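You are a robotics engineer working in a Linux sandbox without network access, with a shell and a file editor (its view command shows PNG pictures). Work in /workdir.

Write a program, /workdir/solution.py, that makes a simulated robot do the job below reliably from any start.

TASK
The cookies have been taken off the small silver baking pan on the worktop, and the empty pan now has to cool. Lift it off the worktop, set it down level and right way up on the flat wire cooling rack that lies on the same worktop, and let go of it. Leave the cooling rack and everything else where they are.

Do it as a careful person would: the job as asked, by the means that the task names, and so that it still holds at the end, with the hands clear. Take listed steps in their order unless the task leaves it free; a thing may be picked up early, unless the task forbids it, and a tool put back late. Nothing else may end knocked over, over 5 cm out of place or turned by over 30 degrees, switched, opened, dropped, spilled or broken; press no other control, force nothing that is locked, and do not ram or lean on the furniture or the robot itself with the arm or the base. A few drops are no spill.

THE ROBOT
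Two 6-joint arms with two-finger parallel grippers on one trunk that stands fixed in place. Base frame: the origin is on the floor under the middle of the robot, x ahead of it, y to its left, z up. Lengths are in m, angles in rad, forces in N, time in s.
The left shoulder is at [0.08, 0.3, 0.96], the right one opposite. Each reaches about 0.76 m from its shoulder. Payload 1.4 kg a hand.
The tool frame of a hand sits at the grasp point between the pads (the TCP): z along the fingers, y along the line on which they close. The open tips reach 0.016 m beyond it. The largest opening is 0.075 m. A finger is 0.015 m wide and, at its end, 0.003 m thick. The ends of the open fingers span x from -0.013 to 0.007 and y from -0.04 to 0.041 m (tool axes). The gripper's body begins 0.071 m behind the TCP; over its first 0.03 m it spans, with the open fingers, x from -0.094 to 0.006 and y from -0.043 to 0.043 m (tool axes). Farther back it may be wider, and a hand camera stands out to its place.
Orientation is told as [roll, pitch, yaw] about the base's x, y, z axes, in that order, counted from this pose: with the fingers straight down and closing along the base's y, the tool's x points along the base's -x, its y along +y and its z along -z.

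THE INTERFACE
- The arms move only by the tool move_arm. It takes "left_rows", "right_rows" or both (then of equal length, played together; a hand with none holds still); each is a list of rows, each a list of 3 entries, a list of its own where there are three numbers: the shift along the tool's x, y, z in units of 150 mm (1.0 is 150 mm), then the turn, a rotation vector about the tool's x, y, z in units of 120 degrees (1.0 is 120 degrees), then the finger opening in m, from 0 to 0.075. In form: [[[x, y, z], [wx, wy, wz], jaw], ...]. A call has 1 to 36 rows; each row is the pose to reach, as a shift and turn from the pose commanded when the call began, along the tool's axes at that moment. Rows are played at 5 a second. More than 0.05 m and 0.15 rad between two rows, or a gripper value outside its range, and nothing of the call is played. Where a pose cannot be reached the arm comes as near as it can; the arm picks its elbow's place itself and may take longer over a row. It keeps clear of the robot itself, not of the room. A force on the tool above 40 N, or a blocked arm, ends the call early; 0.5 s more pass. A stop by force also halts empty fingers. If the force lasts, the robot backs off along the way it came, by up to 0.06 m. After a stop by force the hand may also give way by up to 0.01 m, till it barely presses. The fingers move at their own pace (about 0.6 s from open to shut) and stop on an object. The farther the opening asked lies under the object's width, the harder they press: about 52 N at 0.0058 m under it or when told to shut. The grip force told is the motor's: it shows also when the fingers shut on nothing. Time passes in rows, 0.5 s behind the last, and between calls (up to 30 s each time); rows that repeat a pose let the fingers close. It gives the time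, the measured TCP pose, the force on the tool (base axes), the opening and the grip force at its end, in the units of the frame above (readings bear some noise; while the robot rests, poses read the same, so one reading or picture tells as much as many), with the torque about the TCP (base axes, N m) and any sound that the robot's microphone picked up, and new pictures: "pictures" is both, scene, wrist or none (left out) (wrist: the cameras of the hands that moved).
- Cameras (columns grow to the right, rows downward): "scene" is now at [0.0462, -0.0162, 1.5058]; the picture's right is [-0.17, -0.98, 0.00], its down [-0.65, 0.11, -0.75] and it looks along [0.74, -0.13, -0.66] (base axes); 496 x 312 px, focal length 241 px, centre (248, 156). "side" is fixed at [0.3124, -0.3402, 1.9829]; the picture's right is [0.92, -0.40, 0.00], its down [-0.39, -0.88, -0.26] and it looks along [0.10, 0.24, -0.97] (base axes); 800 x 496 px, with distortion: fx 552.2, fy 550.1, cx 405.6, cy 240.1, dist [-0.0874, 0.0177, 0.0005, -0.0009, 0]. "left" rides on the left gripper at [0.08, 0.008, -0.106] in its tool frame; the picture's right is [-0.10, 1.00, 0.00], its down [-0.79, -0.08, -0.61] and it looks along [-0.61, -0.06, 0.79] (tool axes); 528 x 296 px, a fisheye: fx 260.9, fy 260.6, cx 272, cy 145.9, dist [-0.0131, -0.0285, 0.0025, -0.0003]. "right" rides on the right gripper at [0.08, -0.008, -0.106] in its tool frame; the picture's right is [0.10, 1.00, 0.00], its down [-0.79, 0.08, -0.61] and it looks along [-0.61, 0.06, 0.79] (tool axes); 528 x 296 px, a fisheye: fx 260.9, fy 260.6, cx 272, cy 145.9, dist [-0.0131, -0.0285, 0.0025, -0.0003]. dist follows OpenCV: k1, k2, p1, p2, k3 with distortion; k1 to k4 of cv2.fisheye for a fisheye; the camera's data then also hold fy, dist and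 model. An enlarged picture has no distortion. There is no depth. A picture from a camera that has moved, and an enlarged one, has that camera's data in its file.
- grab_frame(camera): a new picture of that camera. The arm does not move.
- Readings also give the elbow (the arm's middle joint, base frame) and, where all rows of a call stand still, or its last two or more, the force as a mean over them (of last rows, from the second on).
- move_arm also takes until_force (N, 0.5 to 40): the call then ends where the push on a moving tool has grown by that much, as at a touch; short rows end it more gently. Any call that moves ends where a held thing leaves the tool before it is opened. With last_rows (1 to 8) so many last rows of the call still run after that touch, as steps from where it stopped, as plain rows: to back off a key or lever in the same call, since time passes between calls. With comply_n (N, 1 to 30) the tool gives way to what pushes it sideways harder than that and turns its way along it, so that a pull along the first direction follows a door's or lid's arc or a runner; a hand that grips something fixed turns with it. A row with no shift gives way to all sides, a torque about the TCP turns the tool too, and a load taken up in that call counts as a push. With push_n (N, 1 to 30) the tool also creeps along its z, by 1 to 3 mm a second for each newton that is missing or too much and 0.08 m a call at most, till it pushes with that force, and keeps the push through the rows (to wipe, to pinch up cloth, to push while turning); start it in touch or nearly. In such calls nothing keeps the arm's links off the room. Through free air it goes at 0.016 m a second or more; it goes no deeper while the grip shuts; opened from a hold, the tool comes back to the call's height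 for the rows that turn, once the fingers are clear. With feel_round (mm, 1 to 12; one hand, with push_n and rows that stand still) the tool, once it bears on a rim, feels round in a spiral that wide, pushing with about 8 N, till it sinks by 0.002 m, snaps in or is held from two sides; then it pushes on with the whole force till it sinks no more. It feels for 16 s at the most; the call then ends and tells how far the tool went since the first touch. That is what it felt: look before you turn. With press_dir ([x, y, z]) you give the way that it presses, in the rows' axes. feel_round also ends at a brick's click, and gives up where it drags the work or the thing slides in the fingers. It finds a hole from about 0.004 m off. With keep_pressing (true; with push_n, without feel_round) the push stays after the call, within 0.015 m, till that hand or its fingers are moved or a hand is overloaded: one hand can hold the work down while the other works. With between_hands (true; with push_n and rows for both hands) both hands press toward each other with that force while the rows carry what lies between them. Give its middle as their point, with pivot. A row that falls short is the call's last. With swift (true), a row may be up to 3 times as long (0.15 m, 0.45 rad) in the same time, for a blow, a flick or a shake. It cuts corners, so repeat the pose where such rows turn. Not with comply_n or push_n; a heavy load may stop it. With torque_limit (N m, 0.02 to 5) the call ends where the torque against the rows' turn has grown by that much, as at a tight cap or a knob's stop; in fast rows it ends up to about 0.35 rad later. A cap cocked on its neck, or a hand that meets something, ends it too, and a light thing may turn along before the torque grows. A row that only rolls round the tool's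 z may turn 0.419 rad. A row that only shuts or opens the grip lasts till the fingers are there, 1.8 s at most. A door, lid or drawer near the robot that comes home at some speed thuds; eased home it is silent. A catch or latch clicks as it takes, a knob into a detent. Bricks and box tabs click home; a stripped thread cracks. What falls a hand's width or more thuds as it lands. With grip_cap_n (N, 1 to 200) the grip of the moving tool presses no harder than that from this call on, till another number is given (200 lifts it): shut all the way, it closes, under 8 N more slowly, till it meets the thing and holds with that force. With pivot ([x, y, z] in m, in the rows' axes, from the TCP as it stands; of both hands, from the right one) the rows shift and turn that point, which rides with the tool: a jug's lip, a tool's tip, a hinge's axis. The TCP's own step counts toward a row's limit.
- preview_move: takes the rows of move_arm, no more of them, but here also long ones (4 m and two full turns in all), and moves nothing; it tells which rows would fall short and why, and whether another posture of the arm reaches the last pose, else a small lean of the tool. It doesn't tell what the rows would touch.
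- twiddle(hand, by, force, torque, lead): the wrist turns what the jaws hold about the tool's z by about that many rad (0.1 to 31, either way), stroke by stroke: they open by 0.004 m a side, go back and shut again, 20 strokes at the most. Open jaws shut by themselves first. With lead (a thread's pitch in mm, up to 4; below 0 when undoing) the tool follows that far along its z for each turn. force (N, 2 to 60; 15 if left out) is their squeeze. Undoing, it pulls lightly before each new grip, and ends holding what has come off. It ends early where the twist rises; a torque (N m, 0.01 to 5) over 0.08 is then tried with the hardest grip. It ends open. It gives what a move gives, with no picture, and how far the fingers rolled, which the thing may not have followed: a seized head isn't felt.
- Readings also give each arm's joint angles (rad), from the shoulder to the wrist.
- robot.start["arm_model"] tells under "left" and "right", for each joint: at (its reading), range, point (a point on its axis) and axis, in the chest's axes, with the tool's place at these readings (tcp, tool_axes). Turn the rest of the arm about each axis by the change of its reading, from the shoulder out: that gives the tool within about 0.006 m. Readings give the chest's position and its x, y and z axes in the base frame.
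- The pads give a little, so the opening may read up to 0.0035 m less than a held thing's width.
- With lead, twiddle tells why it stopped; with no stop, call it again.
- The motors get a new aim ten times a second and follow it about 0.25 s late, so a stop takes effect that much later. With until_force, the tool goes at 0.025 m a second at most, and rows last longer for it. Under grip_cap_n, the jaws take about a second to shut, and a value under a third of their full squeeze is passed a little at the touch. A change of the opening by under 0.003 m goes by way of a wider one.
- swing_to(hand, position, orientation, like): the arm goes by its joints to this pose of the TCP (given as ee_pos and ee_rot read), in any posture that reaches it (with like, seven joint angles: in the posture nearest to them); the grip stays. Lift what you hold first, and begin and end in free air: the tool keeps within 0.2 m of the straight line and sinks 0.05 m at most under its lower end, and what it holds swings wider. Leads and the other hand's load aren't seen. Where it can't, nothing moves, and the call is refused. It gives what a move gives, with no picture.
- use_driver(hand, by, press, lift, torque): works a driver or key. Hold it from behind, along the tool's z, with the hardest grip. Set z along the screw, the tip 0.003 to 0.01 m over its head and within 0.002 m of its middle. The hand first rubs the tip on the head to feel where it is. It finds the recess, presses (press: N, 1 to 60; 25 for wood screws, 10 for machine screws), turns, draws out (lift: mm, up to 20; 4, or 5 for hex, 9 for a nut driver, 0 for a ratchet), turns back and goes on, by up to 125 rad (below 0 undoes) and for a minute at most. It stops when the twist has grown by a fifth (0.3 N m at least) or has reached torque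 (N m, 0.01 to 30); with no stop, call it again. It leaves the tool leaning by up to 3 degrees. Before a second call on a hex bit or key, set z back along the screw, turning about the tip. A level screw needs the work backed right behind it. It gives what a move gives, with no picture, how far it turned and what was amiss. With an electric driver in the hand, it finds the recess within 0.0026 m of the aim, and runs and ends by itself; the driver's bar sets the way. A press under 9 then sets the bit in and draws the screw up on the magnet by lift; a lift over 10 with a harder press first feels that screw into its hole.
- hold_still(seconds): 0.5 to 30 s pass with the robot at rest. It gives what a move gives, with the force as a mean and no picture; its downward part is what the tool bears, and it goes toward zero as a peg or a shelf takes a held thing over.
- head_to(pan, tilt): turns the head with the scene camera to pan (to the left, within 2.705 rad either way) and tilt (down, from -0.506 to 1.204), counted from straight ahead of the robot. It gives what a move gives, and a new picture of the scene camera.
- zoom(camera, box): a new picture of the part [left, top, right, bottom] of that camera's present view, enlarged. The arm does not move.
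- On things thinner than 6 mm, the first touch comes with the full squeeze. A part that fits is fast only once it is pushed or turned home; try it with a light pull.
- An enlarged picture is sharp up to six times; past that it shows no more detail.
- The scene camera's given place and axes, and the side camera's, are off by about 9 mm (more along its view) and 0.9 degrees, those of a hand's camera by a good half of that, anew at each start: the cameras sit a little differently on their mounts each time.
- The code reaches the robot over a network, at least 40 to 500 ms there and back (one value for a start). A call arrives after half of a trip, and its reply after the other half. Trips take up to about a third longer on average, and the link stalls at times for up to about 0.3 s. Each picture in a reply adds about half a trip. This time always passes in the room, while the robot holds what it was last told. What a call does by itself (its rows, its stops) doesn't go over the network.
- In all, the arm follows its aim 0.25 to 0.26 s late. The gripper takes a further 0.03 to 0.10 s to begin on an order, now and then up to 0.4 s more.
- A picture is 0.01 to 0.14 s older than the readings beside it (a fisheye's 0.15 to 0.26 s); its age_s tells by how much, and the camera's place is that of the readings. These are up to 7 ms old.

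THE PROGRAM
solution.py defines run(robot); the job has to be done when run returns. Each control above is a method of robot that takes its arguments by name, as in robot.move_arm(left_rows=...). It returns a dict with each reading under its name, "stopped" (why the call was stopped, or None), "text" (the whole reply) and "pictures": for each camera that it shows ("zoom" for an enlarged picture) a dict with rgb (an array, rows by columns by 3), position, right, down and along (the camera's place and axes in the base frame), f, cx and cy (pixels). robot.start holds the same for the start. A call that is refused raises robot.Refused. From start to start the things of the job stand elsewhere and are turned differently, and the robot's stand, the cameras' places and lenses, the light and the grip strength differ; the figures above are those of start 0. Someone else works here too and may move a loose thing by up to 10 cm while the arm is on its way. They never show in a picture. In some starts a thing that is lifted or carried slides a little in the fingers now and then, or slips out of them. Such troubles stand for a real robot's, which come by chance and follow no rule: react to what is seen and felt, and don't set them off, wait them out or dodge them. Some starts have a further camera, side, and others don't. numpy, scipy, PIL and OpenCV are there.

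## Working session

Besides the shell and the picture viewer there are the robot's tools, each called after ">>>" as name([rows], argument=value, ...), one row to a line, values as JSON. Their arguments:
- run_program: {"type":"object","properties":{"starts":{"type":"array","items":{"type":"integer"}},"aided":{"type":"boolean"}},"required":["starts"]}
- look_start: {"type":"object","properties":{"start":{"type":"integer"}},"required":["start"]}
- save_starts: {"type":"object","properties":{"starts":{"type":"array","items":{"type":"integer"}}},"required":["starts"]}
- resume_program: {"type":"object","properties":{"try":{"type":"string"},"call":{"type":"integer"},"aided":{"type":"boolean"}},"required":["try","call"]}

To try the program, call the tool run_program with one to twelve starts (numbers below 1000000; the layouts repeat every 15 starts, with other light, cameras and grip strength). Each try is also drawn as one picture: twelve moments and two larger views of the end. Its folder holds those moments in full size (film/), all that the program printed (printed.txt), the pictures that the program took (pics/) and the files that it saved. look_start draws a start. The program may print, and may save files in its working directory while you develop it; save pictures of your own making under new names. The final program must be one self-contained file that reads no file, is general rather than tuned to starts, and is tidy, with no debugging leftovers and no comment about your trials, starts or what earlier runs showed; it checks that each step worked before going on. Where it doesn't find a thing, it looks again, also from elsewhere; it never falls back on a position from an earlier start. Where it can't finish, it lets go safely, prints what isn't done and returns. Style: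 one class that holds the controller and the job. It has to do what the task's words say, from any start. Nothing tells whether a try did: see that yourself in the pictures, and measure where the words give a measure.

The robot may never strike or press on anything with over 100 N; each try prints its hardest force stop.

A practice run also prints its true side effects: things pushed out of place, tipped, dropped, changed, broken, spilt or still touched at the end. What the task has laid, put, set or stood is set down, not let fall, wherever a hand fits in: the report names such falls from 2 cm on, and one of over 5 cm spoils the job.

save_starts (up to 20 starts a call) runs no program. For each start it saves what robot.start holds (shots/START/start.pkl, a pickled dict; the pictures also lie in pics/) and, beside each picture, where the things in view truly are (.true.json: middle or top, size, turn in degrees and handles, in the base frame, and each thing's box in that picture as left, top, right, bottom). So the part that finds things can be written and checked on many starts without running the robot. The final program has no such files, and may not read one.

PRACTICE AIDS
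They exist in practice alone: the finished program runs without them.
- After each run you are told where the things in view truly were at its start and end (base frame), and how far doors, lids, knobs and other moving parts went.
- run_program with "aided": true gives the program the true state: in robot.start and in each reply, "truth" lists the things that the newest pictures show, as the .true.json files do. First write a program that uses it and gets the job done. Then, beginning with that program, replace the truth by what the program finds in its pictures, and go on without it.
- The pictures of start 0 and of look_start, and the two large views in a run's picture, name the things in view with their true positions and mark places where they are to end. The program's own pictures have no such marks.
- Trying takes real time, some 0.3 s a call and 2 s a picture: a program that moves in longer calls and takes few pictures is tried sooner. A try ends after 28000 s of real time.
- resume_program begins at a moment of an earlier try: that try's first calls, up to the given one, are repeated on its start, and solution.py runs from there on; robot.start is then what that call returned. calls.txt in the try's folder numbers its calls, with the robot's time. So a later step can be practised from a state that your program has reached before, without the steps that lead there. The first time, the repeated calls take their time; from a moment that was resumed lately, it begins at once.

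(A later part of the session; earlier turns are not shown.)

```bash
cd /workdir; sed -n 303,535p dev/main.py
```

```text
    def choose_grip(self, pan, rack):
        """Pick the hand, the wall and the tool's lean that reach both the pan and the rack best."""
        start = levelled(pan, rack[2, 3] + CLEARANCE)
        options = []
        for hand, side, flip, lean in itertools.product(HANDS, range(4), (1, -1), (-0.12, 0, 0.13, 0.26, 0.4)):
            self.hand = hand
            self.wall = frame(turn=UP * side * np.pi / 2) @ frame((RIM_HALF[side % 2], 0, RIM_HEIGHT))
            self.twist = frame(turn=UP * flip * np.pi / 2) @ frame(turn=(0, np.pi - lean, 0))
            tools = np.array([pan @ self.grip_pose(), frame(UP * 0.02) @ pan @ self.grip_pose(back=0.09)])
            ease = self.solve(hand, tools)[1].min() + 0.05
            if ease > 0.06:
                worth, _ = self.choose_place(start, rack, self.grip_pose(HANG_ANGLE), ease)
                worth -= 0.12 * abs(lean) + (0.04 if side % 2 == 0 else 0) + self.intrusion(tools, pan, rack).max()
                choice = hand, side % 2, lean
                worth -= 0.025 * sum(a == b for failure in self.failures for a, b in zip(failure, choice))
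                options.append((worth, choice, hand, self.wall, self.twist))
        if not options:
            raise RuntimeError("no hand reaches the pan")
        _, choice, self.hand, self.wall, self.twist = max(options, key=lambda option: option[0])
        return choice

    def choose_place(self, start, rack, grip, ease=np.inf):
        """The best end pose above the rack for this grip: as nearly lengthwise and central as the arm allows."""
        ends, costs = [], []
        for half_turn, skew, side, slide in itertools.product(
                (0, np.pi), (0, 0.07, 0.14, 0.35, 0.55, 0.8, 1.15, 1.5), (1, -1), (0, -0.03, 0.03)):
            end = rack @ frame((slide, 0, END_CLEARANCE), UP * (half_turn + side * skew))
            turn = np.linalg.norm(between(start, end)[1])
            if turn < 2:
                ends.append(end)
                costs.append((0.4 * skew if skew < 0.2 else 0.14 + 0.12 * skew) + abs(slide) + 0.02 * turn)
        # The arm gives under the load, so the hand is sent to a steeper pose than it takes.
        tools = np.array([self.route(start, end, 5) for end in ends]) @ self.hinge(0.08) @ grip
        margins = self.solve(self.hand, tools.reshape(-1, 4, 4))[1].reshape(len(ends), -1).min(1)
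        margins = np.minimum(margins, min(ease, 0.4))
        worth = margins - 2 * np.maximum(0.12 - margins, 0) - costs - self.intrusion(tools, start, rack).max(1)
        return worth.max(), ends[worth.argmax()]

    @staticmethod
    def route(start, end, count):
        """Poses from start to end: sideways first, turning and going ahead only near the rack."""
        shift, turn = between(start, end)
        share = np.linspace(0, 1, count)
        late = np.clip(1 - (1 - share) * max(1, abs(shift[1]) / 0.2), 0, 1)
        shares = np.stack([late if shift[0] > 0 else share, share, share], axis=1)
        return frame(start[:3, 3] + shares * shift, np.outer(heading(start) + late * turn[2], UP))

    @staticmethod
    def intrusion(tools, pan, rack):
        """Cost of a hand that reaches past pan and rack beside the rack, where other things may stand."""
        points = apply(tools, HULL)
        aside = np.abs(points[..., 1] - rack[1, 3]) > np.abs(rack[1, :2]) @ RACK_HALF + 0.06
        return 5 * (aside * np.maximum(points[..., 0] - min(pan[0, 3], rack[0, 3]), 0)).max(-1)

    # ---------------------------------------------------------------- arm control

    def tool(self, hand):
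        turn = Rotation.from_euler("xyz", self.now[hand + "_ee_rot"]).as_rotvec()
        return frame(self.now[hand + "_ee_pos"], turn) @ np.diag([-1.0, 1.0, -1.0, 1.0])

    def drive(self, hand, poses, jaw, pictures="none", strict=True):
        """Play poses as steps from the measured one, so that each call also makes up for the arm's sag."""
        shifts, turns = between(self.tool(hand), poses)
        aim = self.aim[hand]
        rows = [[(shift @ aim / 0.15).tolist(), (turn @ aim / np.radians(120)).tolist(), jaw]
                for shift, turn in zip(shifts, turns)]
        self.now = self.robot.move_arm(**{hand + "_rows": rows}, pictures=pictures)
        self.aim[hand] = frame(turn=turns[-1])[:3, :3] @ aim
        if self.now["stopped"]:
            self.aim[hand] = self.tool(hand)[:3, :3]
            if strict:
                raise RuntimeError(f"the arm was stopped ({self.now['stopped']})")

    def line(self, shift, turn, step):
        """Poses that shift and turn the working hand evenly, and rest at the end."""
        here = self.tool(self.hand)
        count = int(np.clip(max(np.linalg.norm(shift) / step, np.linalg.norm(turn) / (4 * step)) + 1, 1, 35))
        shares = np.minimum(np.arange(1, count + 2) / count, 1)[:, None]
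        return frame(here[:3, 3] + shares * shift, shares * turn) @ frame(-here[:3, 3]) @ here

    def glide(self, goal, jaw, step):
        self.drive(self.hand, self.line(*between(self.tool(self.hand), goal), step), jaw, "wrist")

    def nudge(self, shift, turn, jaw):
        self.drive(self.hand, self.line(shift, turn, 0.008), jaw, strict=False)

    def travel(self, hand, goal, jaw, pictures="none"):
        """Go far by turning the joints evenly, in an arch where the hand would come low."""
        start, end = self.angles(hand), self.solve(hand, goal[None])[0][0]
        for count in range(2, 36):
            shares = np.linspace(0, 1, count + 1)
            poses = self.forward(hand, start + np.outer(shares, end - start))[0]
            lowest = apply(poses, HULL)[..., 2].min(1)
            dip = max(0, min(lowest[0], lowest[-1]) - lowest.min())
            poses[:, 2, 3] += min(1.5 * dip + 0.01, 0.1) * np.sin(np.pi * shares)
            shifts, turns = between(poses[:-1], poses[1:])
            if np.linalg.norm(shifts, axis=1).max() < 0.03 and np.linalg.norm(turns, axis=1).max() < 0.11:
                break
        self.drive(hand, np.concatenate([poses[1:], poses[-1:]]), jaw, pictures)

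    def park(self, hand):
        """Take a hand off the worktop and out of the head's view."""
        side = HANDS[hand]
        goal = frame((0.25, side * 0.45, WORKTOP + 0.11), UP * side * 0.65) @ frame(turn=(0, np.pi - 0.4, 0))
        if np.linalg.norm(between(self.tool(hand), goal)[0]) > 0.04:
            self.travel(hand, goal, 0.075)

    def joints(self, hand, key):
        model = self.robot.start["arm_model"][hand]
        return np.array(model[key], float)[np.any(model["axis"], axis=1)]

    def angles(self, hand):
        moving = np.any(self.robot.start["arm_model"][hand]["axis"], axis=1)
        return np.array(self.now[hand + "_joint angles"])[moving]

    def forward(self, hand, angles):
        """Tool poses, joint points and joint axes for rows of joint angles."""
        start = self.robot.start
        model = start["arm_model"][hand]
        pose = frame(start["chest position"], Rotation.from_matrix(np.transpose(start["chest axes"])).as_rotvec())
        pose = np.tile(pose, (len(angles), 1, 1))
        points, axes = [], []
        for point, axis, change in zip(self.joints(hand, "point"), unit(self.joints(hand, "axis")),
                                       (angles - self.joints(hand, "at")).T):
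            points.append(apply(pose, point[None])[:, 0])
            axes.append(pose[:, :3, :3] @ axis)
            pose = pose @ frame(point, np.outer(change, axis)) @ frame(-point)
        tool = frame(model["tcp"], Rotation.from_matrix(np.transpose(model["tool_axes"])).as_rotvec())
        return pose @ tool, np.stack(points, 1), np.stack(axes, 1)

    def solve(self, hand, goals):
        """Joint angles for tool poses, and how far they stay from the limits (negative: out of reach)."""
        low, high = self.joints(hand, "range").T
        low[2] = 0.3  # the elbow stays bent
        angles = np.tile([0, 0.5, 1.4, 0.6, np.pi / 2, 0], (len(goals), 1))
        _, points, axes = self.forward(hand, angles[:1])
        reach = goals[:, :3, 3] - points[0, 0]
        angles[:, 0] = np.arctan2(reach[:, 1], reach[:, 0]) * np.sign(axes[0, 0, 2])
        for _ in range(20):
            tools, points, axes = self.forward(hand, angles)
            shift, turn = between(tools, goals)
            error = np.hstack([shift, 0.2 * turn])
            slope = np.concatenate([np.cross(axes, tools[:, None, :3, 3] - points), 0.2 * axes], axis=2)
            step = np.linalg.solve(slope @ slope.swapaxes(1, 2) + 2e-4 * np.eye(6), slope @ error[..., None])[..., 0]
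            step /= np.maximum(1, 2 * np.abs(step).max(1, keepdims=True))
            angles = np.clip(angles + step, low, high)
        miss = np.linalg.norm(error, axis=1)
        return angles, np.where(miss < 0.002, np.minimum(angles - low, high - angles).min(1), -10 * miss)

    # ---------------------------------------------------------------- looking

    def survey(self):
        """Find pan and rack, going through one view after another until both have been seen."""
        pan = rack = None
        for views in self.viewpoints():
            if pan is None:
                pan = self.find_pan(views)
            if rack is None:
                rack = self.find_rack(views, pan)
            if pan is not None and rack is not None:
                rest = self.resting_height(pan, rack)
                self.worktop = (pan[2, 3] - rest + rack[2, 3] - RACK_HEIGHT) / 2
                top = self.worktop + RACK_HEIGHT
                return self.along_sight(pan, self.worktop + rest), levelled(self.along_sight(rack, top), top)
        raise RuntimeError(f"the {'pan' if pan is None else 'cooling rack'} was not found")

    def viewpoints(self):
        """Lists of (picture, image, place shown): from the head ahead and turned, then from each hand."""
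        for pan_angle, middle in ((0, 0), (0.45, 0.4), (-0.45, -0.4), (0, 0.1)):
            self.now = self.robot.head_to(pan=pan_angle, tilt=0.85)
            self.scene = self.now["pictures"]["scene"]
            yield [self.close_up((0.6, middle + y, self.worktop), 0.28) for y in (-0.26, 0, 0.26)]
        for hand, side in HANDS.items():
            self.travel(hand, frame((0.33, side * 0.15, WORKTOP + 0.22), (0, np.pi - 0.25, 0)), 0.075, "wrist")
            view = *self.hand_view(hand), np.array([0.6, side * 0.15, WORKTOP])
            self.park(hand)
            yield [view]

    def close_up(self, place, half):
        """An enlarged picture of a square of the worktop from the head."""
        corners = np.array(place) + half * np.array([[1, 1, 0], [1, -1, 0], [-1, 1, 0], [-1, -1, 0]])
        size = np.array(self.scene["rgb"].shape[1::-1])
        pixels = self.project(self.scene, corners)
        low = np.clip(pixels.min(0), 0, size - 60)
        high = np.clip(pixels.max(0), low + 60, size)
        picture = self.robot.zoom(camera="scene", box=[int(v) for v in (*low, *high)])["pictures"]["zoom"]
        return picture, self.brightness(picture), np.array(place)

    def find_pan(self, views):
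        height = self.worktop + RIM_HEIGHT + RACK_HEIGHT / 2
        found = [(*self.scan(view, height, self.rate_pan), view) for view in views]
        for _, rim, view in sorted(found, key=lambda entry: -entry[0]):
            view = self.nearer(view, rim, 0.19)
            pan, quality = self.fit(view, self.pan_model, frame(-UP * RIM_HEIGHT) @ rim, 0.012, 0.045)
            if quality > CLEAR_FIT:
                return pan
        return None

    def find_rack(self, views, pan):
        height = self.worktop + RACK_HEIGHT
        found = [(*self.scan(self.without(view, pan), height, self.rate_rack), view) for view in views]
        score, rough, view = max(found, key=lambda entry: entry[0])
        if score < 0.04:
            return None
        rack, quality = self.fit(self.without(self.nearer(view, rough, 0.24), pan), self.rack_model, rough, 0.01, 0.015)
        return rack if quality > CLEAR_FIT else rough

    def nearer(self, view, thing, half):
        return view if view[0].get("model") == "fisheye" else self.close_up(thing[:3, 3], half)

    def along_sight(self, thing, height):
        """A pose moved along the head's line of sight to a known height, which a picture tells poorly."""
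        ray = thing[:3, 3] - self.scene["position"]
        return frame(ray * (height - thing[2, 3]) / ray[2]) @ thing

    def moved_rack(self, pan, rack):
        """The rack's new pose if the head clearly sees it elsewhere, past the arm and the held pan."""
        view = self.without(self.close_up(rack[:3, 3], 0.3), pan)
        self.hide(view, apply(self.tool(self.hand), HULL))
        joints = self.forward(self.hand, self.angles(self.hand)[None])[1][0]
        cube = 0.04 * np.array(list(itertools.product((1, -1), repeat=3)))
        for first, second in zip(joints[1:], joints[2:]):
            self.hide(view, np.vstack([first + cube, second + cube]))
        score, seen = self.scan(view, rack[2, 3], self.rate_rack)
        before, _ = self.scan(view, rack[2, 3], self.rate_rack, rack)
        return seen if score > max(0.015, before + 0.01) else None

    def sight(self, shift_doubt=0.004, turn_doubt=0.015):
        """Measure the pan near its last place with the working hand's camera, taking a second picture if need be."""
        pivot = self.wall @ frame(turn=(0, HANG_ANGLE, 0))
        for again in (False, True):
            if again:
```

```bash
cd /workdir; cat dev/show.py; cat dev/down.py; cd dev; ls
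```

```text
import sys,pickle,numpy as np
sys.path.insert(0,'dev')
from main import *
np.set_printoptions(precision=1,suppress=True,linewidth=220)
def thing(r,name):
    t=r.get('truth') or []
    if isinstance(t,dict): t=t['things']
    for o in t:
        if o['name']==name: return dict(o,centre=o.get('centre',o.get('top')))
def load(run): return pickle.load(open(run+'/log.pkl','rb'))
J=PanToRack.__new__(PanToRack); J.rim=J.outline(RIM_HALF,RIM_CORNER,RIM_HEIGHT); J.floor=J.outline(FLOOR_HALF,FLOOR_CORNER,FLOOR_HEIGHT); J.border=J.outline(RACK_HALF-0.002,0.018,-0.002); J.pan_model=[(J.rim,WIRE),(J.floor,CREASE)]; J.rack_model=[(J.border,LAST_WIRE)]; J.random=np.random.default_rng(0)
def qual(s,sides):
    rim,fl=s[:len(sides)],s[len(sides):]; sh=np.isfinite(rim)
    each=[rim[sh&(sides==k)].mean() for k in range(4) if (sh&(sides==k)).sum()>=3]
    return rim[sh].mean(),(min(each) if each else 0),(np.nanmean(fl) if np.isfinite(fl).any() else 0),sh.sum()
def show(run,only=None):
    L=load(run); last=None; q=None; js=[]
    for i,e in enumerate(L):
        k=e['kind']
        if k=='call':
            r=e['r']
            if e['name']=='grab_frame': last=e
            if e['name']=='move_arm':
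                last=e; h='left' if 'left_rows' in e['kw'] else 'right'
                if r['stopped']: print(i,'STOPPED',e['stack'][1:],r['stopped'])
                if ('let_go' in e['stack']) and (only is None or 'let_go' in only): print(i,e['stack'][2],np.array(r[h+'_ee_pos'])*1e3,'F',r[h+'_force'],'gap',r[h+'_finger_gap'])
        elif k=='refused': print(i,'REFUSED',e['stack'],e['err'])
        elif k=='judge': js.append((e['out'],qual(*e['args']))); q0=q; q=js[-1][1]
        elif k=='sight':
            q=max(js,key=lambda x:x[0])[1] if js else q; js.clear()
            if only is not None and not set(only)&set(last['stack']): continue
            r=last['r']; h=e['hand']; t=thing(r,'small baking pan'); f=e['fingers']; P=e['pan']
            if e.get('slant') is not None and e['held'] is not None and 'pinch' not in last['stack']: P=P@np.linalg.inv(e['slant'])
            c=apply(P,np.array([[0,0,0.0125]]))[0]; W=P@e['wall']; low=apply(P,J.floor[0][:,0])[:,2].min()-0.0015
            s='%3d %-8s a%3.0f out%5.1f al%5.1f bk%5.1f q %.2f %.2f %.2f n%2d nose%5.1f roll%5.1f low%4.0f gap%4.1f gf%3.0f Fz%3.0f'%(i,[x for x in last['stack'] if x not in('run','transfer')][0][:8],np.degrees(f[0]),*(np.array(f[1:])*1e3),*q,-np.degrees(W[2,0]),np.degrees(W[2,1]),(low-0.91)*1e3,r[h+'_finger_gap']*1e3,r[h+'_grip_force'],r[h+'_force'][2])
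            if t: s+=' | err %s yaw%3.0f tilt %s foot%4.0f'%(((c-t['centre'])*1e3).round(),(np.degrees(heading(P))-t['yaw']+90)%180-90,t['tilt'],(t['foot_top_z'][0]-0.91)*1e3)
            print(s)
        elif k=='survey' and e['out']:
            js.clear(); p,r=e['out']; print(i,'survey pan',p[:3,3]*1e3,'%.0f tilt %.1f'%(np.degrees(heading(p)),np.degrees(tilt(p))),'q %.2f %.2f %.2f %d'%q0,'rack',r[:2,3]*1e3,'q %.2f %.2f'%q[:2],'%.0f'%np.degrees(heading(r)),'cpu %.1f'%e['cpu'],'scans',np.array([x['out'][0] for x in L[max(0,i-16):i] if x['kind']=='scan'])*100)
        elif k=='room_on_rack': print('   room %.0f'%(e['out']*1e3))
        elif k=='choose_grip':
            print(i,'grip',e['hand'],e['wall'][:2,3]*1e3,'lean %.0f'%np.degrees(np.arccos(-e['twist'][2,2])),'cpu %.1f'%e['cpu'])
        elif k=='moved_rack':
            print(i,'moved_rack',np.array([x['out'][0] for x in L[i-2:i]])*100,(L[i-2]['out'][1][:2,3]-e['args'][1][:2,3])*1e3,'%.0f'%((np.degrees(heading(L[i-2]['out'][1])-heading(e['args'][1]))+90)%180-90),'MOVED' if e['out'] is not None else '')
        elif k=='carry' and e['out'] is not None:
            rel=np.linalg.inv(e['rack'])@e['out']; print(i,'carried to',rel[:2,3]*1e3,'%.0f'%np.degrees(heading(rel)))
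if __name__=='__main__': show(sys.argv[1],sys.argv[2:] or None)
# commanded-vs-measured height through set-downs
from show import *; import glob
def tool(r,h): return frame(r[h+'_ee_pos'],Rotation.from_euler('xyz',r[h+'_ee_rot']).as_rotvec())@np.diag([-1.,1,-1,1])
for a in sys.argv[1:]:
  for run in sorted(glob.glob('runs/%s*'%a)):
    L=load(run); cmd={h:tool(L[0]['r'],h) for h in HANDS}; row=[]; prev=None; pre=None
    for e in L:
        if e['kind']=='call' and e['name']=='grab_frame': tt=thing(e['r'],'small baking pan')
        if e['kind']=='seen_lying':
            fl=apply(np.linalg.inv(e['rack'])@e['pan']@np.linalg.inv(e['slant']),J.floor[0][:,0])[:,2]*1e3; row.append('[%s %.0f..%.0f true %s]'%('Y' if e['out'] else 'n',fl.min(),fl.max(),tt and '%.0f..%.0f'%((tt['foot_top_z'][0]-.928)*1e3,(tt['foot_top_z'][1]-.953)*1e3)))
        if e['kind']=='call' and e['name']=='move_arm':
            h='left' if 'left_rows' in e['kw'] else 'right'; s,w,j=e['kw'][h+'_rows'][-1]
            cmd[h]=cmd[h]@frame(np.array(s)*.15,np.array(w)*np.radians(120)); m=tool(e['r'],h)
            if e['r']['stopped']: cmd[h]=m
            t=thing(e['r'],'small baking pan')
            if 'set_down' in e['stack']: row.append('%.0f/%.0f'%((m[2,3]-prev[2,3])*1e3,(cmd[h][2,3]-m[2,3])*1e3))
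            else:
                if row: print(run[5:],pre,' '.join(row),'| open %.0f'%((m[2,3]-prev[2,3])*1e3)); row=[]
                pre='foot %2.0f top %2.0f lag %3.0f |'%((t['foot_top_z'][0]-.91)*1e3,(t['foot_top_z'][1]-.935)*1e3,(cmd[h][2,3]-m[2,3])*1e3) if t else ''
            prev=m
F.npy
abort.py
base.py
brief.py
cam.py
det.py
down.py
ds.py
ds2.py
exp1.py
exp2.py
feas.py
feas2.py
feas3.py
first.pkl
fit.py
geo.py
hand.py
held.pkl
kin.py
look.py
lp.py
main.py
main_v012.py
mont.py
mount.py
plan_dbg.py
plan_test.py
show.py
showlog.py
t1.py
t2.py
t3.py
t4.py
t5.py
t6.py
t7.py
t8.py
v2.py
vis.py
wrap.py
```

```bash
cd /workdir; python dev/show.py runs/016_start17 | cut -c1-210 | head -120
```

```text
19 survey pan [ 654.4 -100.8  917.3] 15 tilt 0.5 q 0.57 0.45 0.23 36 rack [596.7 183.2] q 0.52 0.50 2 cpu 2.4 scans [39.1 37.6 -0.2  1.8 23.5 23.5]
   room -274
21 grip right [-127.8    0. ] lean 23 cpu 1.1
 37 approach a 39 out-29.4 al-10.7 bk120.5 q 0.52 0.46 0.14 n13 nose -2.4 roll -1.3 low -27 gap75.0 gf  0 Fz -2 | err [ -7.  -3. -20.] yaw -3 tilt 0 foot   0
 53 approach a 38 out-45.3 al-24.3 bk 48.0 q 0.47 0.40 0.20 n16 nose -2.1 roll -0.4 low -27 gap75.0 gf  0 Fz  1 | err [  6.  15. -22.] yaw -4 tilt 0 foot   0
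 69 approach a 36 out -5.5 al -5.4 bk 60.7 q 0.48 0.38 0.17 n18 nose -2.0 roll -0.6 low -29 gap75.0 gf  0 Fz  1 | err [ -1.   6. -24.] yaw -5 tilt 0 foot   0
 85 approach a 38 out -2.0 al -4.0 bk 47.1 q 0.46 0.35 0.20 n17 nose -2.3 roll -0.7 low -27 gap50.0 gf  0 Fz  2 | err [ -1.   1. -21.] yaw -6 tilt 0 foot   0
101 approach a 37 out  3.2 al  1.1 bk 24.9 q 0.46 0.29 0.24 n17 nose -2.8 roll -0.6 low -26 gap29.9 gf  0 Fz -0 | err [ -1.   0. -19.] yaw -6 tilt 0 foot   0
117 approach a 37 out  5.0 al -4.5 bk 22.8 q 0.47 0.31 0.21 n19 nose -3.1 roll -1.1 low -26 gap29.9 gf  0 Fz -2 | err [ -2.  -3. -18.] yaw -5 tilt 0 foot   0
133 approach a 37 out  2.9 al -4.0 bk 23.3 q 0.45 0.30 0.24 n17 nose -3.2 roll -1.3 low -25 gap29.9 gf  0 Fz -3 | err [ -2.  -6. -17.] yaw -5 tilt 0 foot   0
149 pinch    a 37 out  0.5 al  0.5 bk 18.9 q 0.47 0.31 0.24 n19 nose -3.3 roll -1.5 low -26 gap21.9 gf  0 Fz -1 | err [ -2.  -6. -17.] yaw -5 tilt 0 foot   0
165 pinch    a 37 out -3.3 al  0.1 bk 11.8 q 0.46 0.32 0.24 n18 nose -3.3 roll -1.4 low -26 gap21.9 gf  0 Fz -1 | err [ -1.  -5. -17.] yaw -5 tilt 0 foot   0
181 pinch    a 38 out -3.9 al -0.2 bk  5.4 q 0.48 0.34 0.24 n18 nose -3.4 roll -1.4 low -25 gap21.9 gf  0 Fz  1 | err [ -1.  -5. -16.] yaw -4 tilt 0 foot   0
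197 pinch    a 38 out  2.8 al 28.0 bk -7.8 q 0.52 0.52 0.14 n13 nose -4.9 roll -3.0 low -25 gap16.0 gf  0 Fz  2 | err [ -9.  21. -11.] yaw -5 tilt 0 foot   0
213 pinch    a 39 out  2.0 al 27.4 bk -7.1 q 0.51 0.49 0.11 n14 nose -4.9 roll -3.3 low -26 gap 7.8 gf 51 Fz  0 | err [ -8.  21. -11.] yaw -5 tilt 0 foot   0
228 lift     a 39 out  2.0 al 28.4 bk -5.2 q 0.51 0.50 0.12 n14 nose -0.3 roll -0.2 low -11 gap 7.8 gf 51 Fz -3 | err [ -9.  24. -12.] yaw -4 tilt 1 foot   0
230 let_go [ 471.3 -198.2  927.8] F [-1.9, 0.4, -2.2] gap 0.0078
231 let_go [ 471.3 -198.5  927.6] F [-3.9, 0.4, -0.7] gap 0.0078
232 let_go [ 471.5 -198.2  924.5] F [-3.6, -0.2, -0.8] gap 0.0078
233 let_go [ 473.4 -198.   924.6] F [-2.6, 0.7, 0.5] gap 0.0078
234 let_go [ 475.7 -197.3  924.3] F [-4.8, -0.9, 2.8] gap 0.0078
249 let_go   a 37 out  2.8 al 27.8 bk -6.8 q 0.49 0.49 0.13 n14 nose -0.1 roll -0.1 low -12 gap 7.8 gf 51 Fz  2 | err [ -8.  23. -11.] yaw -4 tilt 0 foot   0
251 let_go [ 476.1 -197.   923. ] F [-1.9, -0.4, 2.5] gap 0.0179
252 let_go [ 466.1 -198.8  928.5] F [4.4, 0.5, -2.5] gap 0.0197
253 let_go [ 451.6 -203.4  958.4] F [-0.5, 0.6, -2.7] gap 0.0298
254 let_go [ 429.  -207.8  999.2] F [0.4, 0.8, -2.9] gap 0.0496
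272 survey pan [ 599.8 -152.5  917.9] 14 tilt 0.1 q 0.60 0.52 0.26 36 rack [595.4 183. ] q 0.51 0.48 2 cpu 2.5 scans [31.7 33.7  5.3  1.5 23.5 24.1]
   room -323
274 grip right [-127.8    0. ] lean 23 cpu 1.1
290 approach a 40 out-35.6 al  5.0 bk136.8 q 0.52 0.49 0.31 n14 nose -2.4 roll -1.6 low -41 gap74.6 gf  0 Fz  1 | err [ -4.  13. -34.] yaw -3 tilt 0 foot   0
306 approach a 37 out  4.0 al -5.0 bk 62.3 q 0.49 0.39 0.18 n18 nose -2.7 roll -1.5 low -31 gap74.6 gf  0 Fz  1 | err [ -2.   6. -24.] yaw -4 tilt 0 foot   0
322 approach a 36 out  9.7 al -3.3 bk 39.3 q 0.46 0.30 0.22 n18 nose -2.7 roll -1.2 low -28 gap49.6 gf  0 Fz -0 | err [ -2.   3. -21.] yaw -5 tilt 0 foot   0
338 approach a 37 out  0.1 al -1.3 bk 40.3 q 0.48 0.32 0.21 n17 nose -2.7 roll -0.7 low -25 gap49.6 gf  0 Fz -1 | err [ -3.   1. -19.] yaw -5 tilt 0 foot   0
354 approach a 38 out -4.7 al  0.1 bk 31.3 q 0.47 0.32 0.22 n18 nose -2.9 roll -0.4 low -24 gap29.8 gf  0 Fz  2 | err [ -3.   1. -18.] yaw -5 tilt 0 foot   0
370 approach a 37 out  0.3 al -1.7 bk 25.6 q 0.42 0.27 0.21 n19 nose -2.9 roll -0.3 low -24 gap29.8 gf  0 Fz  0 | err [ -3.  -2. -17.] yaw -5 tilt 0 foot   0
386 pinch    a 36 out  2.5 al -0.8 bk 17.3 q 0.41 0.31 0.22 n15 nose -2.8 roll -0.7 low -24 gap21.8 gf  0 Fz  0 | err [ -4.  -2. -17.] yaw -5 tilt 0 foot   0
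402 pinch    a 37 out  1.7 al -2.7 bk  8.8 q 0.43 0.27 0.24 n18 nose -3.0 roll -0.6 low -23 gap21.8 gf  0 Fz  0 | err [ -2.  -4. -16.] yaw -5 tilt 0 foot   0
418 pinch    a 37 out  2.0 al  0.2 bk  4.0 q 0.45 0.31 0.24 n18 nose -3.1 roll -0.7 low -23 gap21.8 gf  0 Fz -0 | err [ -2.  -4. -16.] yaw -5 tilt 0 foot   0
434 pinch    a 37 out -0.9 al  0.1 bk -0.4 q 0.46 0.35 0.24 n16 nose -3.0 roll -1.0 low -22 gap15.6 gf  0 Fz -1 | err [ -2.  -5. -15.] yaw -5 tilt 0 foot   0
450 pinch    a 37 out -0.7 al -0.4 bk -3.7 q 0.48 0.52 0.14 n14 nose -3.0 roll -0.8 low -22 gap15.6 gf  0 Fz  1 | err [ -3.  -5. -15.] yaw -5 tilt 0 foot   0
466 pinch    a 41 out -3.9 al  5.8 bk-25.4 q 0.47 0.46 0.14 n14 nose -6.3 roll -1.9 low -20 gap15.6 gf  0 Fz  1 | err [-15.   3.  -5.] yaw -4 tilt 0 foot   0
482 pinch    a 41 out -2.6 al  6.9 bk-26.0 q 0.51 0.50 0.12 n13 nose -6.0 roll -1.7 low -20 gap 7.7 gf 51 Fz  1 | err [-17.   3.  -5.] yaw -4 tilt 0 foot   0
497 lift     a 41 out -2.2 al  7.2 bk-23.7 q 0.50 0.47 0.11 n13 nose -0.5 roll -0.2 low  -6 gap 7.7 gf 51 Fz -4 | err [-17.   6.  -6.] yaw -2 tilt 1 foot   0
512 lift     a 44 out -3.0 al  6.9 bk-21.6 q 0.39 0.28 0.14 n12 nose -5.0 roll  0.1 low  -3 gap 7.8 gf 51 Fz -3 | err [-17.   5.  -6.] yaw -3 tilt 6 foot  -2
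526 lift     a 45 out -1.6 al  6.1 bk-20.1 q 0.39 0.23 0.09 n13 nose -1.4 roll  0.3 low  24 gap 7.8 gf 51 Fz -1 | err [-14.   4.  -8.] yaw -3 tilt 2 foot  29
540 lift     a 45 out -0.8 al  5.2 bk-22.7 q 0.43 0.32 0.11 n12 nose -0.0 roll -0.8 low  31 gap 7.8 gf 51 Fz -2 | err [-15.   3.  -7.] yaw -3 tilt 1 foot  37
545 moved_rack [22.5 22.5] [-3.  1.] -2 
559 carry    a 45 out -0.7 al  4.3 bk-22.5 q 0.51 0.44 0.07 n12 nose  1.7 roll  1.2 low  33 gap 7.8 gf 51 Fz -1 | err [-14.   1.  -8.] yaw -4 tilt 1 foot  43
574 carry    a 45 out -1.4 al  3.7 bk-22.8 q 0.49 0.40 0.10 n12 nose  0.9 roll  0.7 low  30 gap 7.8 gf 51 Fz -3 | err [-14.  -2.  -7.] yaw -5 tilt 1 foot  38
589 carry    a 45 out -1.9 al  3.0 bk-20.2 q 0.45 0.39 0.12 n13 nose  1.5 roll  1.2 low  30 gap 7.8 gf 51 Fz -3 | err [-12.  -5.  -8.] yaw -5 tilt 1 foot  41
604 carry    a 44 out -0.5 al  2.5 bk-17.5 q 0.42 0.35 0.23 n13 nose  2.0 roll  0.9 low  34 gap 7.8 gf 51 Fz -5 | err [-8. -7. -7.] yaw -6 tilt 2 foot  43
607 let_go [477.8 -60.8 965. ] F [-2.9, -2.2, -2.9] gap 0.0078
608 let_go [479.1 -60.8 961.3] F [-4.4, -1.7, -3.6] gap 0.0078
609 let_go [477.7 -60.6 956. ] F [-4.0, -1.5, -3.6] gap 0.0078
610 let_go [478.5 -59.7 953.4] F [-4.0, -2.1, -3.6] gap 0.0078
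611 let_go [479.2 -59.2 952. ] F [-0.4, 1.3, -0.4] gap 0.0078
612 let_go [480.7 -58.  949.3] F [2.0, 2.2, 1.0] gap 0.0078
613 let_go [482.1 -57.7 946.2] F [0.3, 1.3, 1.4] gap 0.0078
614 let_go [483.6 -56.5 943.8] F [0.9, 0.6, 1.4] gap 0.0078
615 let_go [484.7 -55.4 941.2] F [0.2, 1.2, 0.8] gap 0.0078
616 let_go [485.6 -54.8 938.8] F [-0.2, -0.8, 0.5] gap 0.0078
617 let_go [487.3 -54.4 935.2] F [0.2, -0.2, 1.6] gap 0.0078
618 let_go [488.1 -53.5 933.3] F [0.1, 0.7, 1.9] gap 0.0078
619 let_go [489.5 -52.7 932. ] F [-0.8, -0.8, 2.7] gap 0.0078
620 let_go [491.4 -51.3 930.9] F [-0.2, -0.8, 3.3] gap 0.0078
635 let_go   a 43 out -1.3 al  1.7 bk-14.3 q 0.45 0.37 0.20 n13 nose  4.4 roll -1.8 low  -6 gap 7.8 gf 52 Fz  3 | err [ -6.  -8. -10.] yaw -6 tilt 6 foot   1
637 let_go [492.9 -50.7 931.7] F [0.3, -0.1, 2.2] gap 0.0179
638 let_go [485.6 -54.  940.8] F [4.0, 2.1, -1.2] gap 0.0197
639 let_go [463.8 -59.9 964.8] F [3.0, 2.3, -0.6] gap 0.0298
640 let_go [433.4 -68.1 997.3] F [2.9, 1.0, -0.9] gap 0.0498
658 survey pan [609.3  -1.7 929.2] 16 tilt 6.6 q 0.57 0.46 0.22 36 rack [595.4 183.5] q 0.53 0.50 2 cpu 2.8 scans [ 1.1 30.   5.8  1.3 19.6 19.5]
   room -inf
660 grip left [ 0.  97.8] lean 23 cpu 1.1
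676 approach a 32 out  7.3 al -8.8 bk116.6 q 0.56 0.44 0.33 n18 nose -1.3 roll -0.1 low  27 gap75.0 gf  0 Fz -4 | err [-5. -5. 18.] yaw -0 tilt 6 foot  -2
692 approach a 36 out  1.0 al  3.2 bk 66.4 q 0.52 0.44 0.34 n22 nose -1.0 roll  0.2 low  25 gap75.0 gf  0 Fz  2 | err [-3. -1. 15.] yaw -0 tilt 6 foot  -2
708 approach a 37 out -8.5 al  3.4 bk 54.5 q 0.53 0.46 0.33 n21 nose -0.8 roll  1.2 low  23 gap50.0 gf  0 Fz  3 | err [-1. -1. 14.] yaw -1 tilt 6 foot  -2
724 approach a 37 out -4.6 al  6.8 bk 36.7 q 0.53 0.45 0.30 n21 nose -0.8 roll  1.7 low  22 gap50.0 gf  0 Fz -3 | err [ 4.  5. 15.] yaw -1 tilt 6 foot  -2
740 approach a 37 out -0.8 al  2.6 bk 30.0 q 0.52 0.41 0.26 n19 nose -0.6 roll  2.1 low  21 gap29.9 gf  0 Fz -2 | err [ 5.  7. 15.] yaw -1 tilt 6 foot  -2
756 pinch    a 37 out  0.1 al  0.4 bk 26.5 q 0.52 0.42 0.31 n21 nose -0.6 roll  1.8 low  21 gap21.9 gf  0 Fz  0 | err [ 6.  6. 14.] yaw -1 tilt 6 foot  -2
772 pinch    a 37 out -0.2 al -1.3 bk 17.7 q 0.52 0.42 0.27 n19 nose -0.6 roll  2.0 low  22 gap21.9 gf  0 Fz  0 | err [ 5.  6. 15.] yaw -1 tilt 6 foot  -2
788 pinch    a 37 out  5.2 al  2.7 bk 13.5 q 0.50 0.41 0.32 n19 nose -0.9 roll  2.0 low  20 gap21.9 gf  0 Fz  2 | err [11.  0. 13.] yaw -0 tilt 6 foot  -2
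804 pinch    a 37 out -0.3 al  0.2 bk  6.1 q 0.51 0.37 0.13 n20 nose -1.0 roll  1.8 low  19 gap21.9 gf  0 Fz -2 | err [11. -0. 12.] yaw -1 tilt 6 foot  -2
820 pinch    a 37 out  0.0 al  1.4 bk  0.9 q 0.52 0.48 0.30 n16 nose -1.2 roll  1.7 low  18 gap16.0 gf  0 Fz -0 | err [11.  1. 12.] yaw -1 tilt 6 foot  -2
836 pinch    a 37 out -0.3 al -1.3 bk -2.8 q 0.53 0.50 0.30 n16 nose -1.2 roll  1.9 low  19 gap16.0 gf  0 Fz  2 | err [12.  2. 12.] yaw -1 tilt 6 foot  -2
852 pinch    a 37 out -0.1 al  0.8 bk -5.7 q 0.52 0.48 0.29 n16 nose -1.1 roll  1.8 low  19 gap16.0 gf  0 Fz -1 | err [13.  1. 12.] yaw  0 tilt 6 foot  -2
868 pinch    a 37 out -1.4 al  1.1 bk -5.5 q 0.53 0.48 0.29 n15 nose -0.9 roll  1.9 low  18 gap16.0 gf  0 Fz  0 | err [13.  2. 11.] yaw  0 tilt 6 foot  -2
884 pinch    a 37 out -3.1 al -2.4 bk -7.0 q 0.51 0.42 0.29 n15 nose -1.0 roll  2.0 low  18 gap16.0 gf  0 Fz -1 | err [12.  3. 11.] yaw  1 tilt 6 foot  -2
900 pinch    a 38 out -1.4 al -2.6 bk -8.0 q 0.55 0.48 0.31 n15 nose -1.1 roll  2.1 low  18 gap 7.3 gf 51 Fz  1 | err [12.  4. 12.] yaw  1 tilt 6 foot  -2
915 lift     a 38 out -1.2 al -3.2 bk -7.5 q 0.48 0.35 0.29 n15 nose  1.2 roll -0.2 low  34 gap 7.3 gf 51 Fz  4 | err [12.  5. 14.] yaw  2 tilt 1 foot  19
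930 lift     a 37 out -1.3 al -3.9 bk -7.5 q 0.53 0.50 0.25 n15 nose  0.3 roll  1.7 low  33 gap 7.3 gf 51 Fz -4 | err [11.  5. 15.] yaw  0 tilt 2 foot  17
944 lift     a 38 out -1.1 al -3.5 bk-10.1 q 0.54 0.50 0.27 n14 nose -1.0 roll  2.0 low  35 gap 7.3 gf 52 Fz -5 | err [10.  5. 16.] yaw -0 tilt 2 foot  18
958 lift     a 38 out -1.9 al -4.6 bk-11.4 q 0.55 0.49 0.26 n14 nose -0.2 roll  0.8 low  38 gap 7.3 gf 51 Fz -2 | err [ 7.  6. 17.] yaw  1 tilt 1 foot  20
972 lift     a 38 out -2.1 al -5.1 bk-11.6 q 0.50 0.38 0.29 n13 nose  0.3 roll  0.5 low  42 gap 7.3 gf 51 Fz -4 | err [ 7.  6. 17.] yaw  0 tilt 1 foot  24
986 lift     a 38 out -1.6 al -5.6 bk-11.1 q 0.45 0.31 0.28 n14 nose  0.6 roll -0.1 low  47 gap 7.3 gf 51 Fz -5 | err [ 7.  6. 17.] yaw  0 tilt 1 foot  28
991 moved_rack [7.6 7.6] [ -7. -13.] -2 
1005 carry    a 38 out -1.2 al -6.0 bk-10.5 q 0.43 0.27 0.29 n14 nose  1.9 roll -0.3 low  54 gap 7.3 gf 51 Fz -4 | err [ 8.  9. 18.] yaw  0 tilt 2 foot  35
1020 carry    a 39 out -0.8 al -6.2 bk -9.5 q 0.45 0.30 0.27 n14 nose  1.4 roll -1.1 low  56 gap 7.3 gf 51 Fz -1 | err [ 8.  7. 16.] yaw  1 tilt 2 foot  39
1035 carry    a 38 out -1.0 al -7.3 bk -9.0 q 0.46 0.31 0.27 n14 nose  1.3 roll -0.3 low  55 gap 7.3 gf 51 Fz -4 | err [ 7.  6. 16.] yaw  1 tilt 2 foot  36
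1050 carry    a 38 out -1.1 al -7.2 bk -9.6 q 0.46 0.32 0.25 n14 nose  1.7 roll -1.1 low  62 gap 7.3 gf 51 Fz -5 | err [ 6.  5. 17.] yaw  1 tilt 2 foot  46
1065 carry    a 38 out -0.3 al -7.0 bk -8.6 q 0.50 0.40 0.24 n14 nose  0.9 roll -0.3 low  56 gap 7.3 gf 51 Fz -4 | err [ 8.  4. 16.] yaw  1 tilt 2 foot  36
1080 carry    a 38 out  0.0 al -8.1 bk -8.5 q 0.58 0.55 0.23 n14 nose  1.3 roll  0.1 low  55 gap 7.3 gf 51 Fz -5 | err [ 6.  3. 17.] yaw  0 tilt 2 foot  33
1095 carry    a 37 out  0.5 al -8.7 bk -8.0 q 0.59 0.54 0.22 n14 nose  1.5 roll -0.2 low  56 gap 7.3 gf 51 Fz -6 | err [ 5.  2. 19.] yaw  1 tilt 2 foot  34
1097 carried to [-30.   0.] 0
1101 moved_rack [8.9 8.9] [-1. -3.] -2 
1115 bear     a 38 out  0.7 al -8.3 bk -8.2 q 0.53 0.46 0.25 n14 nose -0.0 roll  0.1 low  42 gap 7.3 gf 51 Fz -0 | err [ 5. -1. 18.] yaw -0 tilt 3 foot  18
1117 let_go [586.  258.5 955.6] F [-9.9, -1.3, -5.7] gap 0.0073
1118 let_go [586.5 257.  955.2] F [5.3, 2.5, -0.4] gap 0.0073
1119 let_go [587.  256.3 954. ] F [7.9, 3.1, 2.5] gap 0.0073
1120 let_go [586.9 255.9 953.6] F [3.5, 3.2, 2.3] gap 0.0071
1135 let_go   a 38 out  0.2 al -8.2 bk-10.2 q 0.51 0.44 0.27 n14 nose -1.2 roll -2.1 low  31 gap 7.1 gf 51 Fz  2 | err [ 5.  2. 18.] yaw  0 tilt 1 foot  18
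1137 let_go [586.5 252.2 956.8] F [1.9, 1.4, 1.4] gap 0.0182
1138 let_go [584.8 262.7 970.7] F [-6.1, -1.3, -1.5] gap 0.0201
1139 let_go [585.3 283.8 990.5] F [-4.0, -1.1, -0.5] gap 0.0299
1140 let_go [585.3 283.9 990.6] F [-3.1, -0.9, 0.0] gap 0.05
1158 survey pan [573.4 176.5 936.2] 2 tilt 1.7 q 0.59 0.54 0.30 36 rack [595.9 182.4] q 0.51 0.48 2 cpu 2.2 scans [-0.4 39.9 39.7  1.7  7.6  8. ]
   room 26
```

```bash
cd /workdir; python dev/down.py 016 015; cat runs/016_start17/printed.txt; ls runs/016_start17; cat dev/t8.py; cat dev/ds2.py
```

```text
016_start17 foot  0 top  3 lag  12 | -0/7 -0/3 -3/1 0/-4 -0/-9 [Y -17..-16 true -18..-18] | open -1
016_start17 foot 43 top 51 lag  30 | -3/28 -4/26 -5/27 -3/24 -1/21 -3/18 -3/17 -2/14 -3/12 -2/9 -4/8 -2/4 -1/1 -1/-3 [Y -17..4 true -17..11] | open 1
016_start17 foot 18 top 31 lag  14 | -3/13 -0/8 -1/4 -0/-0 [Y 3..14 true 0..2] | open 3
016_start18 foot 38 top 45 lag  13 | -3/12 -2/9 -6/10 -3/9 -2/5 -3/4 -2/1 -1/-3 -0/-8 [Y -5..5 true -7..4] | open 0
016_start18 foot 31 top 52 lag  11 | -4/10 -8/14 -1/10 -1/6 [Y -2..4 true -1..9] | open 2
016_start18 foot 17 top 35 lag  19 | -2/16 -2/13 -2/10 -3/8 -2/5 -2/2 -3/0 -0/-4 -0/-9 [n 4..18 true 0..0] -0/-14 [n 3..19 true 0..1] -0/-18 [n 4..21 true 0..5] -0/-23 [n 2..25 true -1..9] -0/-28 [n 1..29 true -1..14] -1/-32 | open 3
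016_start19 foot 38 top 44 lag  23 | -4/22 -4/21 -4/20 -3/18 -1/14 -2/11 -3/8 -2/5 -3/3 -2/-0 -1/-4 -1/-8 [Y -11..10 true -18..9] | open -2
016_start19 foot 41 top 62 lag  20 | -8/23 -5/23 -3/21 -3/19 -1/15 -2/12 -3/10 -2/7 -1/4 -2/0 -0/-4 0/-9 [Y -10..2 true -1..16] | open 4
016_start29 foot 40 top 44 lag  29 | -1/25 -3/23 -6/24 -4/23 -2/20 -1/16 -2/13 -2/10 -2/7 -1/3 -1/-1 [Y 1..6 true 0..5] | open 0
016_start29 foot 35 top 42 lag  14 | -7/15 -5/16 -1/12 -1/8 [Y 0..7 true 0..6] | open 1
Starting afresh: the pan is sliding in the fingers.
Starting afresh: forced abort at overlap 0.18.
Done: the pan lies level on the cooling rack and the hands are clear.
calls.txt
film
film.png
log.pkl
pics
printed.txt
solution.py
from show import *; import time
D=pickle.load(open('dev/first.pkl','rb')); rng=np.random.default_rng(2); mode=sys.argv[1]
cube=[(0,0,0)]+[tuple(s*np.eye(3)[k]) for k in range(3) for s in(1,-1)]
tet=[(0,0,0),(1,1,1),(1,-1,-1),(-1,1,-1),(-1,-1,1)]
S={'cur':[((0,0,0),.018,.05),((0,0,0),.018,.06)],
   'ax25':[(np.array(c)*.025,.014,.045) for c in cube],
   'ax25w':[(np.array(c)*.025,.018,.05) for c in cube],
   'cube15':[(np.array(c)*.016,.014,.045) for c in [(0,0,0)]+list(itertools.product((1,-1),repeat=3))]}
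K=float(sys.argv[2]); del S['cube15'],S['ax25']
R={k:[] for k in S}
for d in D:
    J.now=d['now']; J.hand=d['hand']; J.wall=d['wall']; J.mount=d['mount']; view=J.hand_view(J.hand); pivot=J.wall@frame(turn=(0,HANG_ANGLE,0))
    for rep in range(3 if d['pan'] is not None else 1):
        if d['pan'] is None: guess=d['head']
        elif mode=='err': guess=d['pan']@J.wall@frame(rng.normal(size=3)*.014,rng.normal(size=3)*.045)@np.linalg.inv(J.wall)
        else: a=rng.uniform(0,6.28); guess=frame(rng.uniform(.05,.1)*np.array([np.cos(a),np.sin(a),0]))@d['head']
        for k,tries in S.items():
            fits=[J.fit(view,J.pan_model,guess@pivot@frame(o)@np.linalg.inv(pivot),s,t,pivot) for o,s,t in tries]
            fits=[(P,q+.04-K*np.linalg.norm((P-guess)[:3,3])) for P,q in fits]; P,q=max(fits,key=lambda f:f[1])
            if d['pan'] is None: print(k,'start17 q %.2f'%q,(np.linalg.inv(d['head']@J.wall)@P@J.wall)[:3,3]*1e3); continue
            e=np.linalg.norm(((P-d['pan'])@J.wall)[:3,3]); R[k].append((e,q))
for k,v in R.items():
    e,q=np.array(v).T; print(mode,k,'e pct',np.percentile(e[q>.36]*1e3,[50,90,97,100]),'right %d'%((e<.012)&(q>.36)).sum(),'wrong accepted %d'%((e>=.012)&(q>.36)).sum(),'rejected %d'%(q<=.36).sum(),'wrong q',np.sort(q[e>=.012])[::-1][:10]*100,'e',(e[e>=.012][np.argsort(-q[e>=.012])][:10]*1e3).round())
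from show import *; import glob
out=[]
for run in sorted(glob.glob('runs/01[1-9]_*')):
    L=load(run); last=None; first=False
    for i,e in enumerate(L):
        if e['kind']=='call' and e['name']=='move_arm': last=e
        if e['kind']=='survey' and e['out']: first=True; head=e['out'][0]
        if e['kind']=='sight' and first:
            first=False; r=last['r']; h=e['hand']; now={k:v for k,v in r.items() if k!='truth'}; now['pictures']={h:r['pictures'][h]}
            out.append(dict(run=run,i=i,now=now,hand=h,wall=e['wall'],twist=e['twist'],head=head,pan=e['pan'],mount=L[0]['mount'],t=thing(r,'small baking pan')))
            d=np.linalg.inv(head@e['wall'])@e['pan']@e['wall']
            print(run[5:],i,'lean %.0f'%np.degrees(np.arccos(-e['twist'][2,2])),(d[:3,3]*1e3).round(),np.degrees(Rotation.from_matrix(d[:3,:3]).as_rotvec()).round())
L=load('runs/015_start17'); r=L[22]['r']; e=L[21]; now={k:v for k,v in r.items() if k!='truth'}
out.append(dict(run='runs/015_start17',i=22,now=now,hand=e['hand'],wall=e['wall'],twist=e['twist'],head=L[19]['out'][0],pan=None,mount=L[0]['mount'],t=thing(r,'small baking pan')))
print(L[19]['out'][0][:3,3],L[0]['mount'])
pickle.dump(out,open('dev/first.pkl','wb')); print(len(out))
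```

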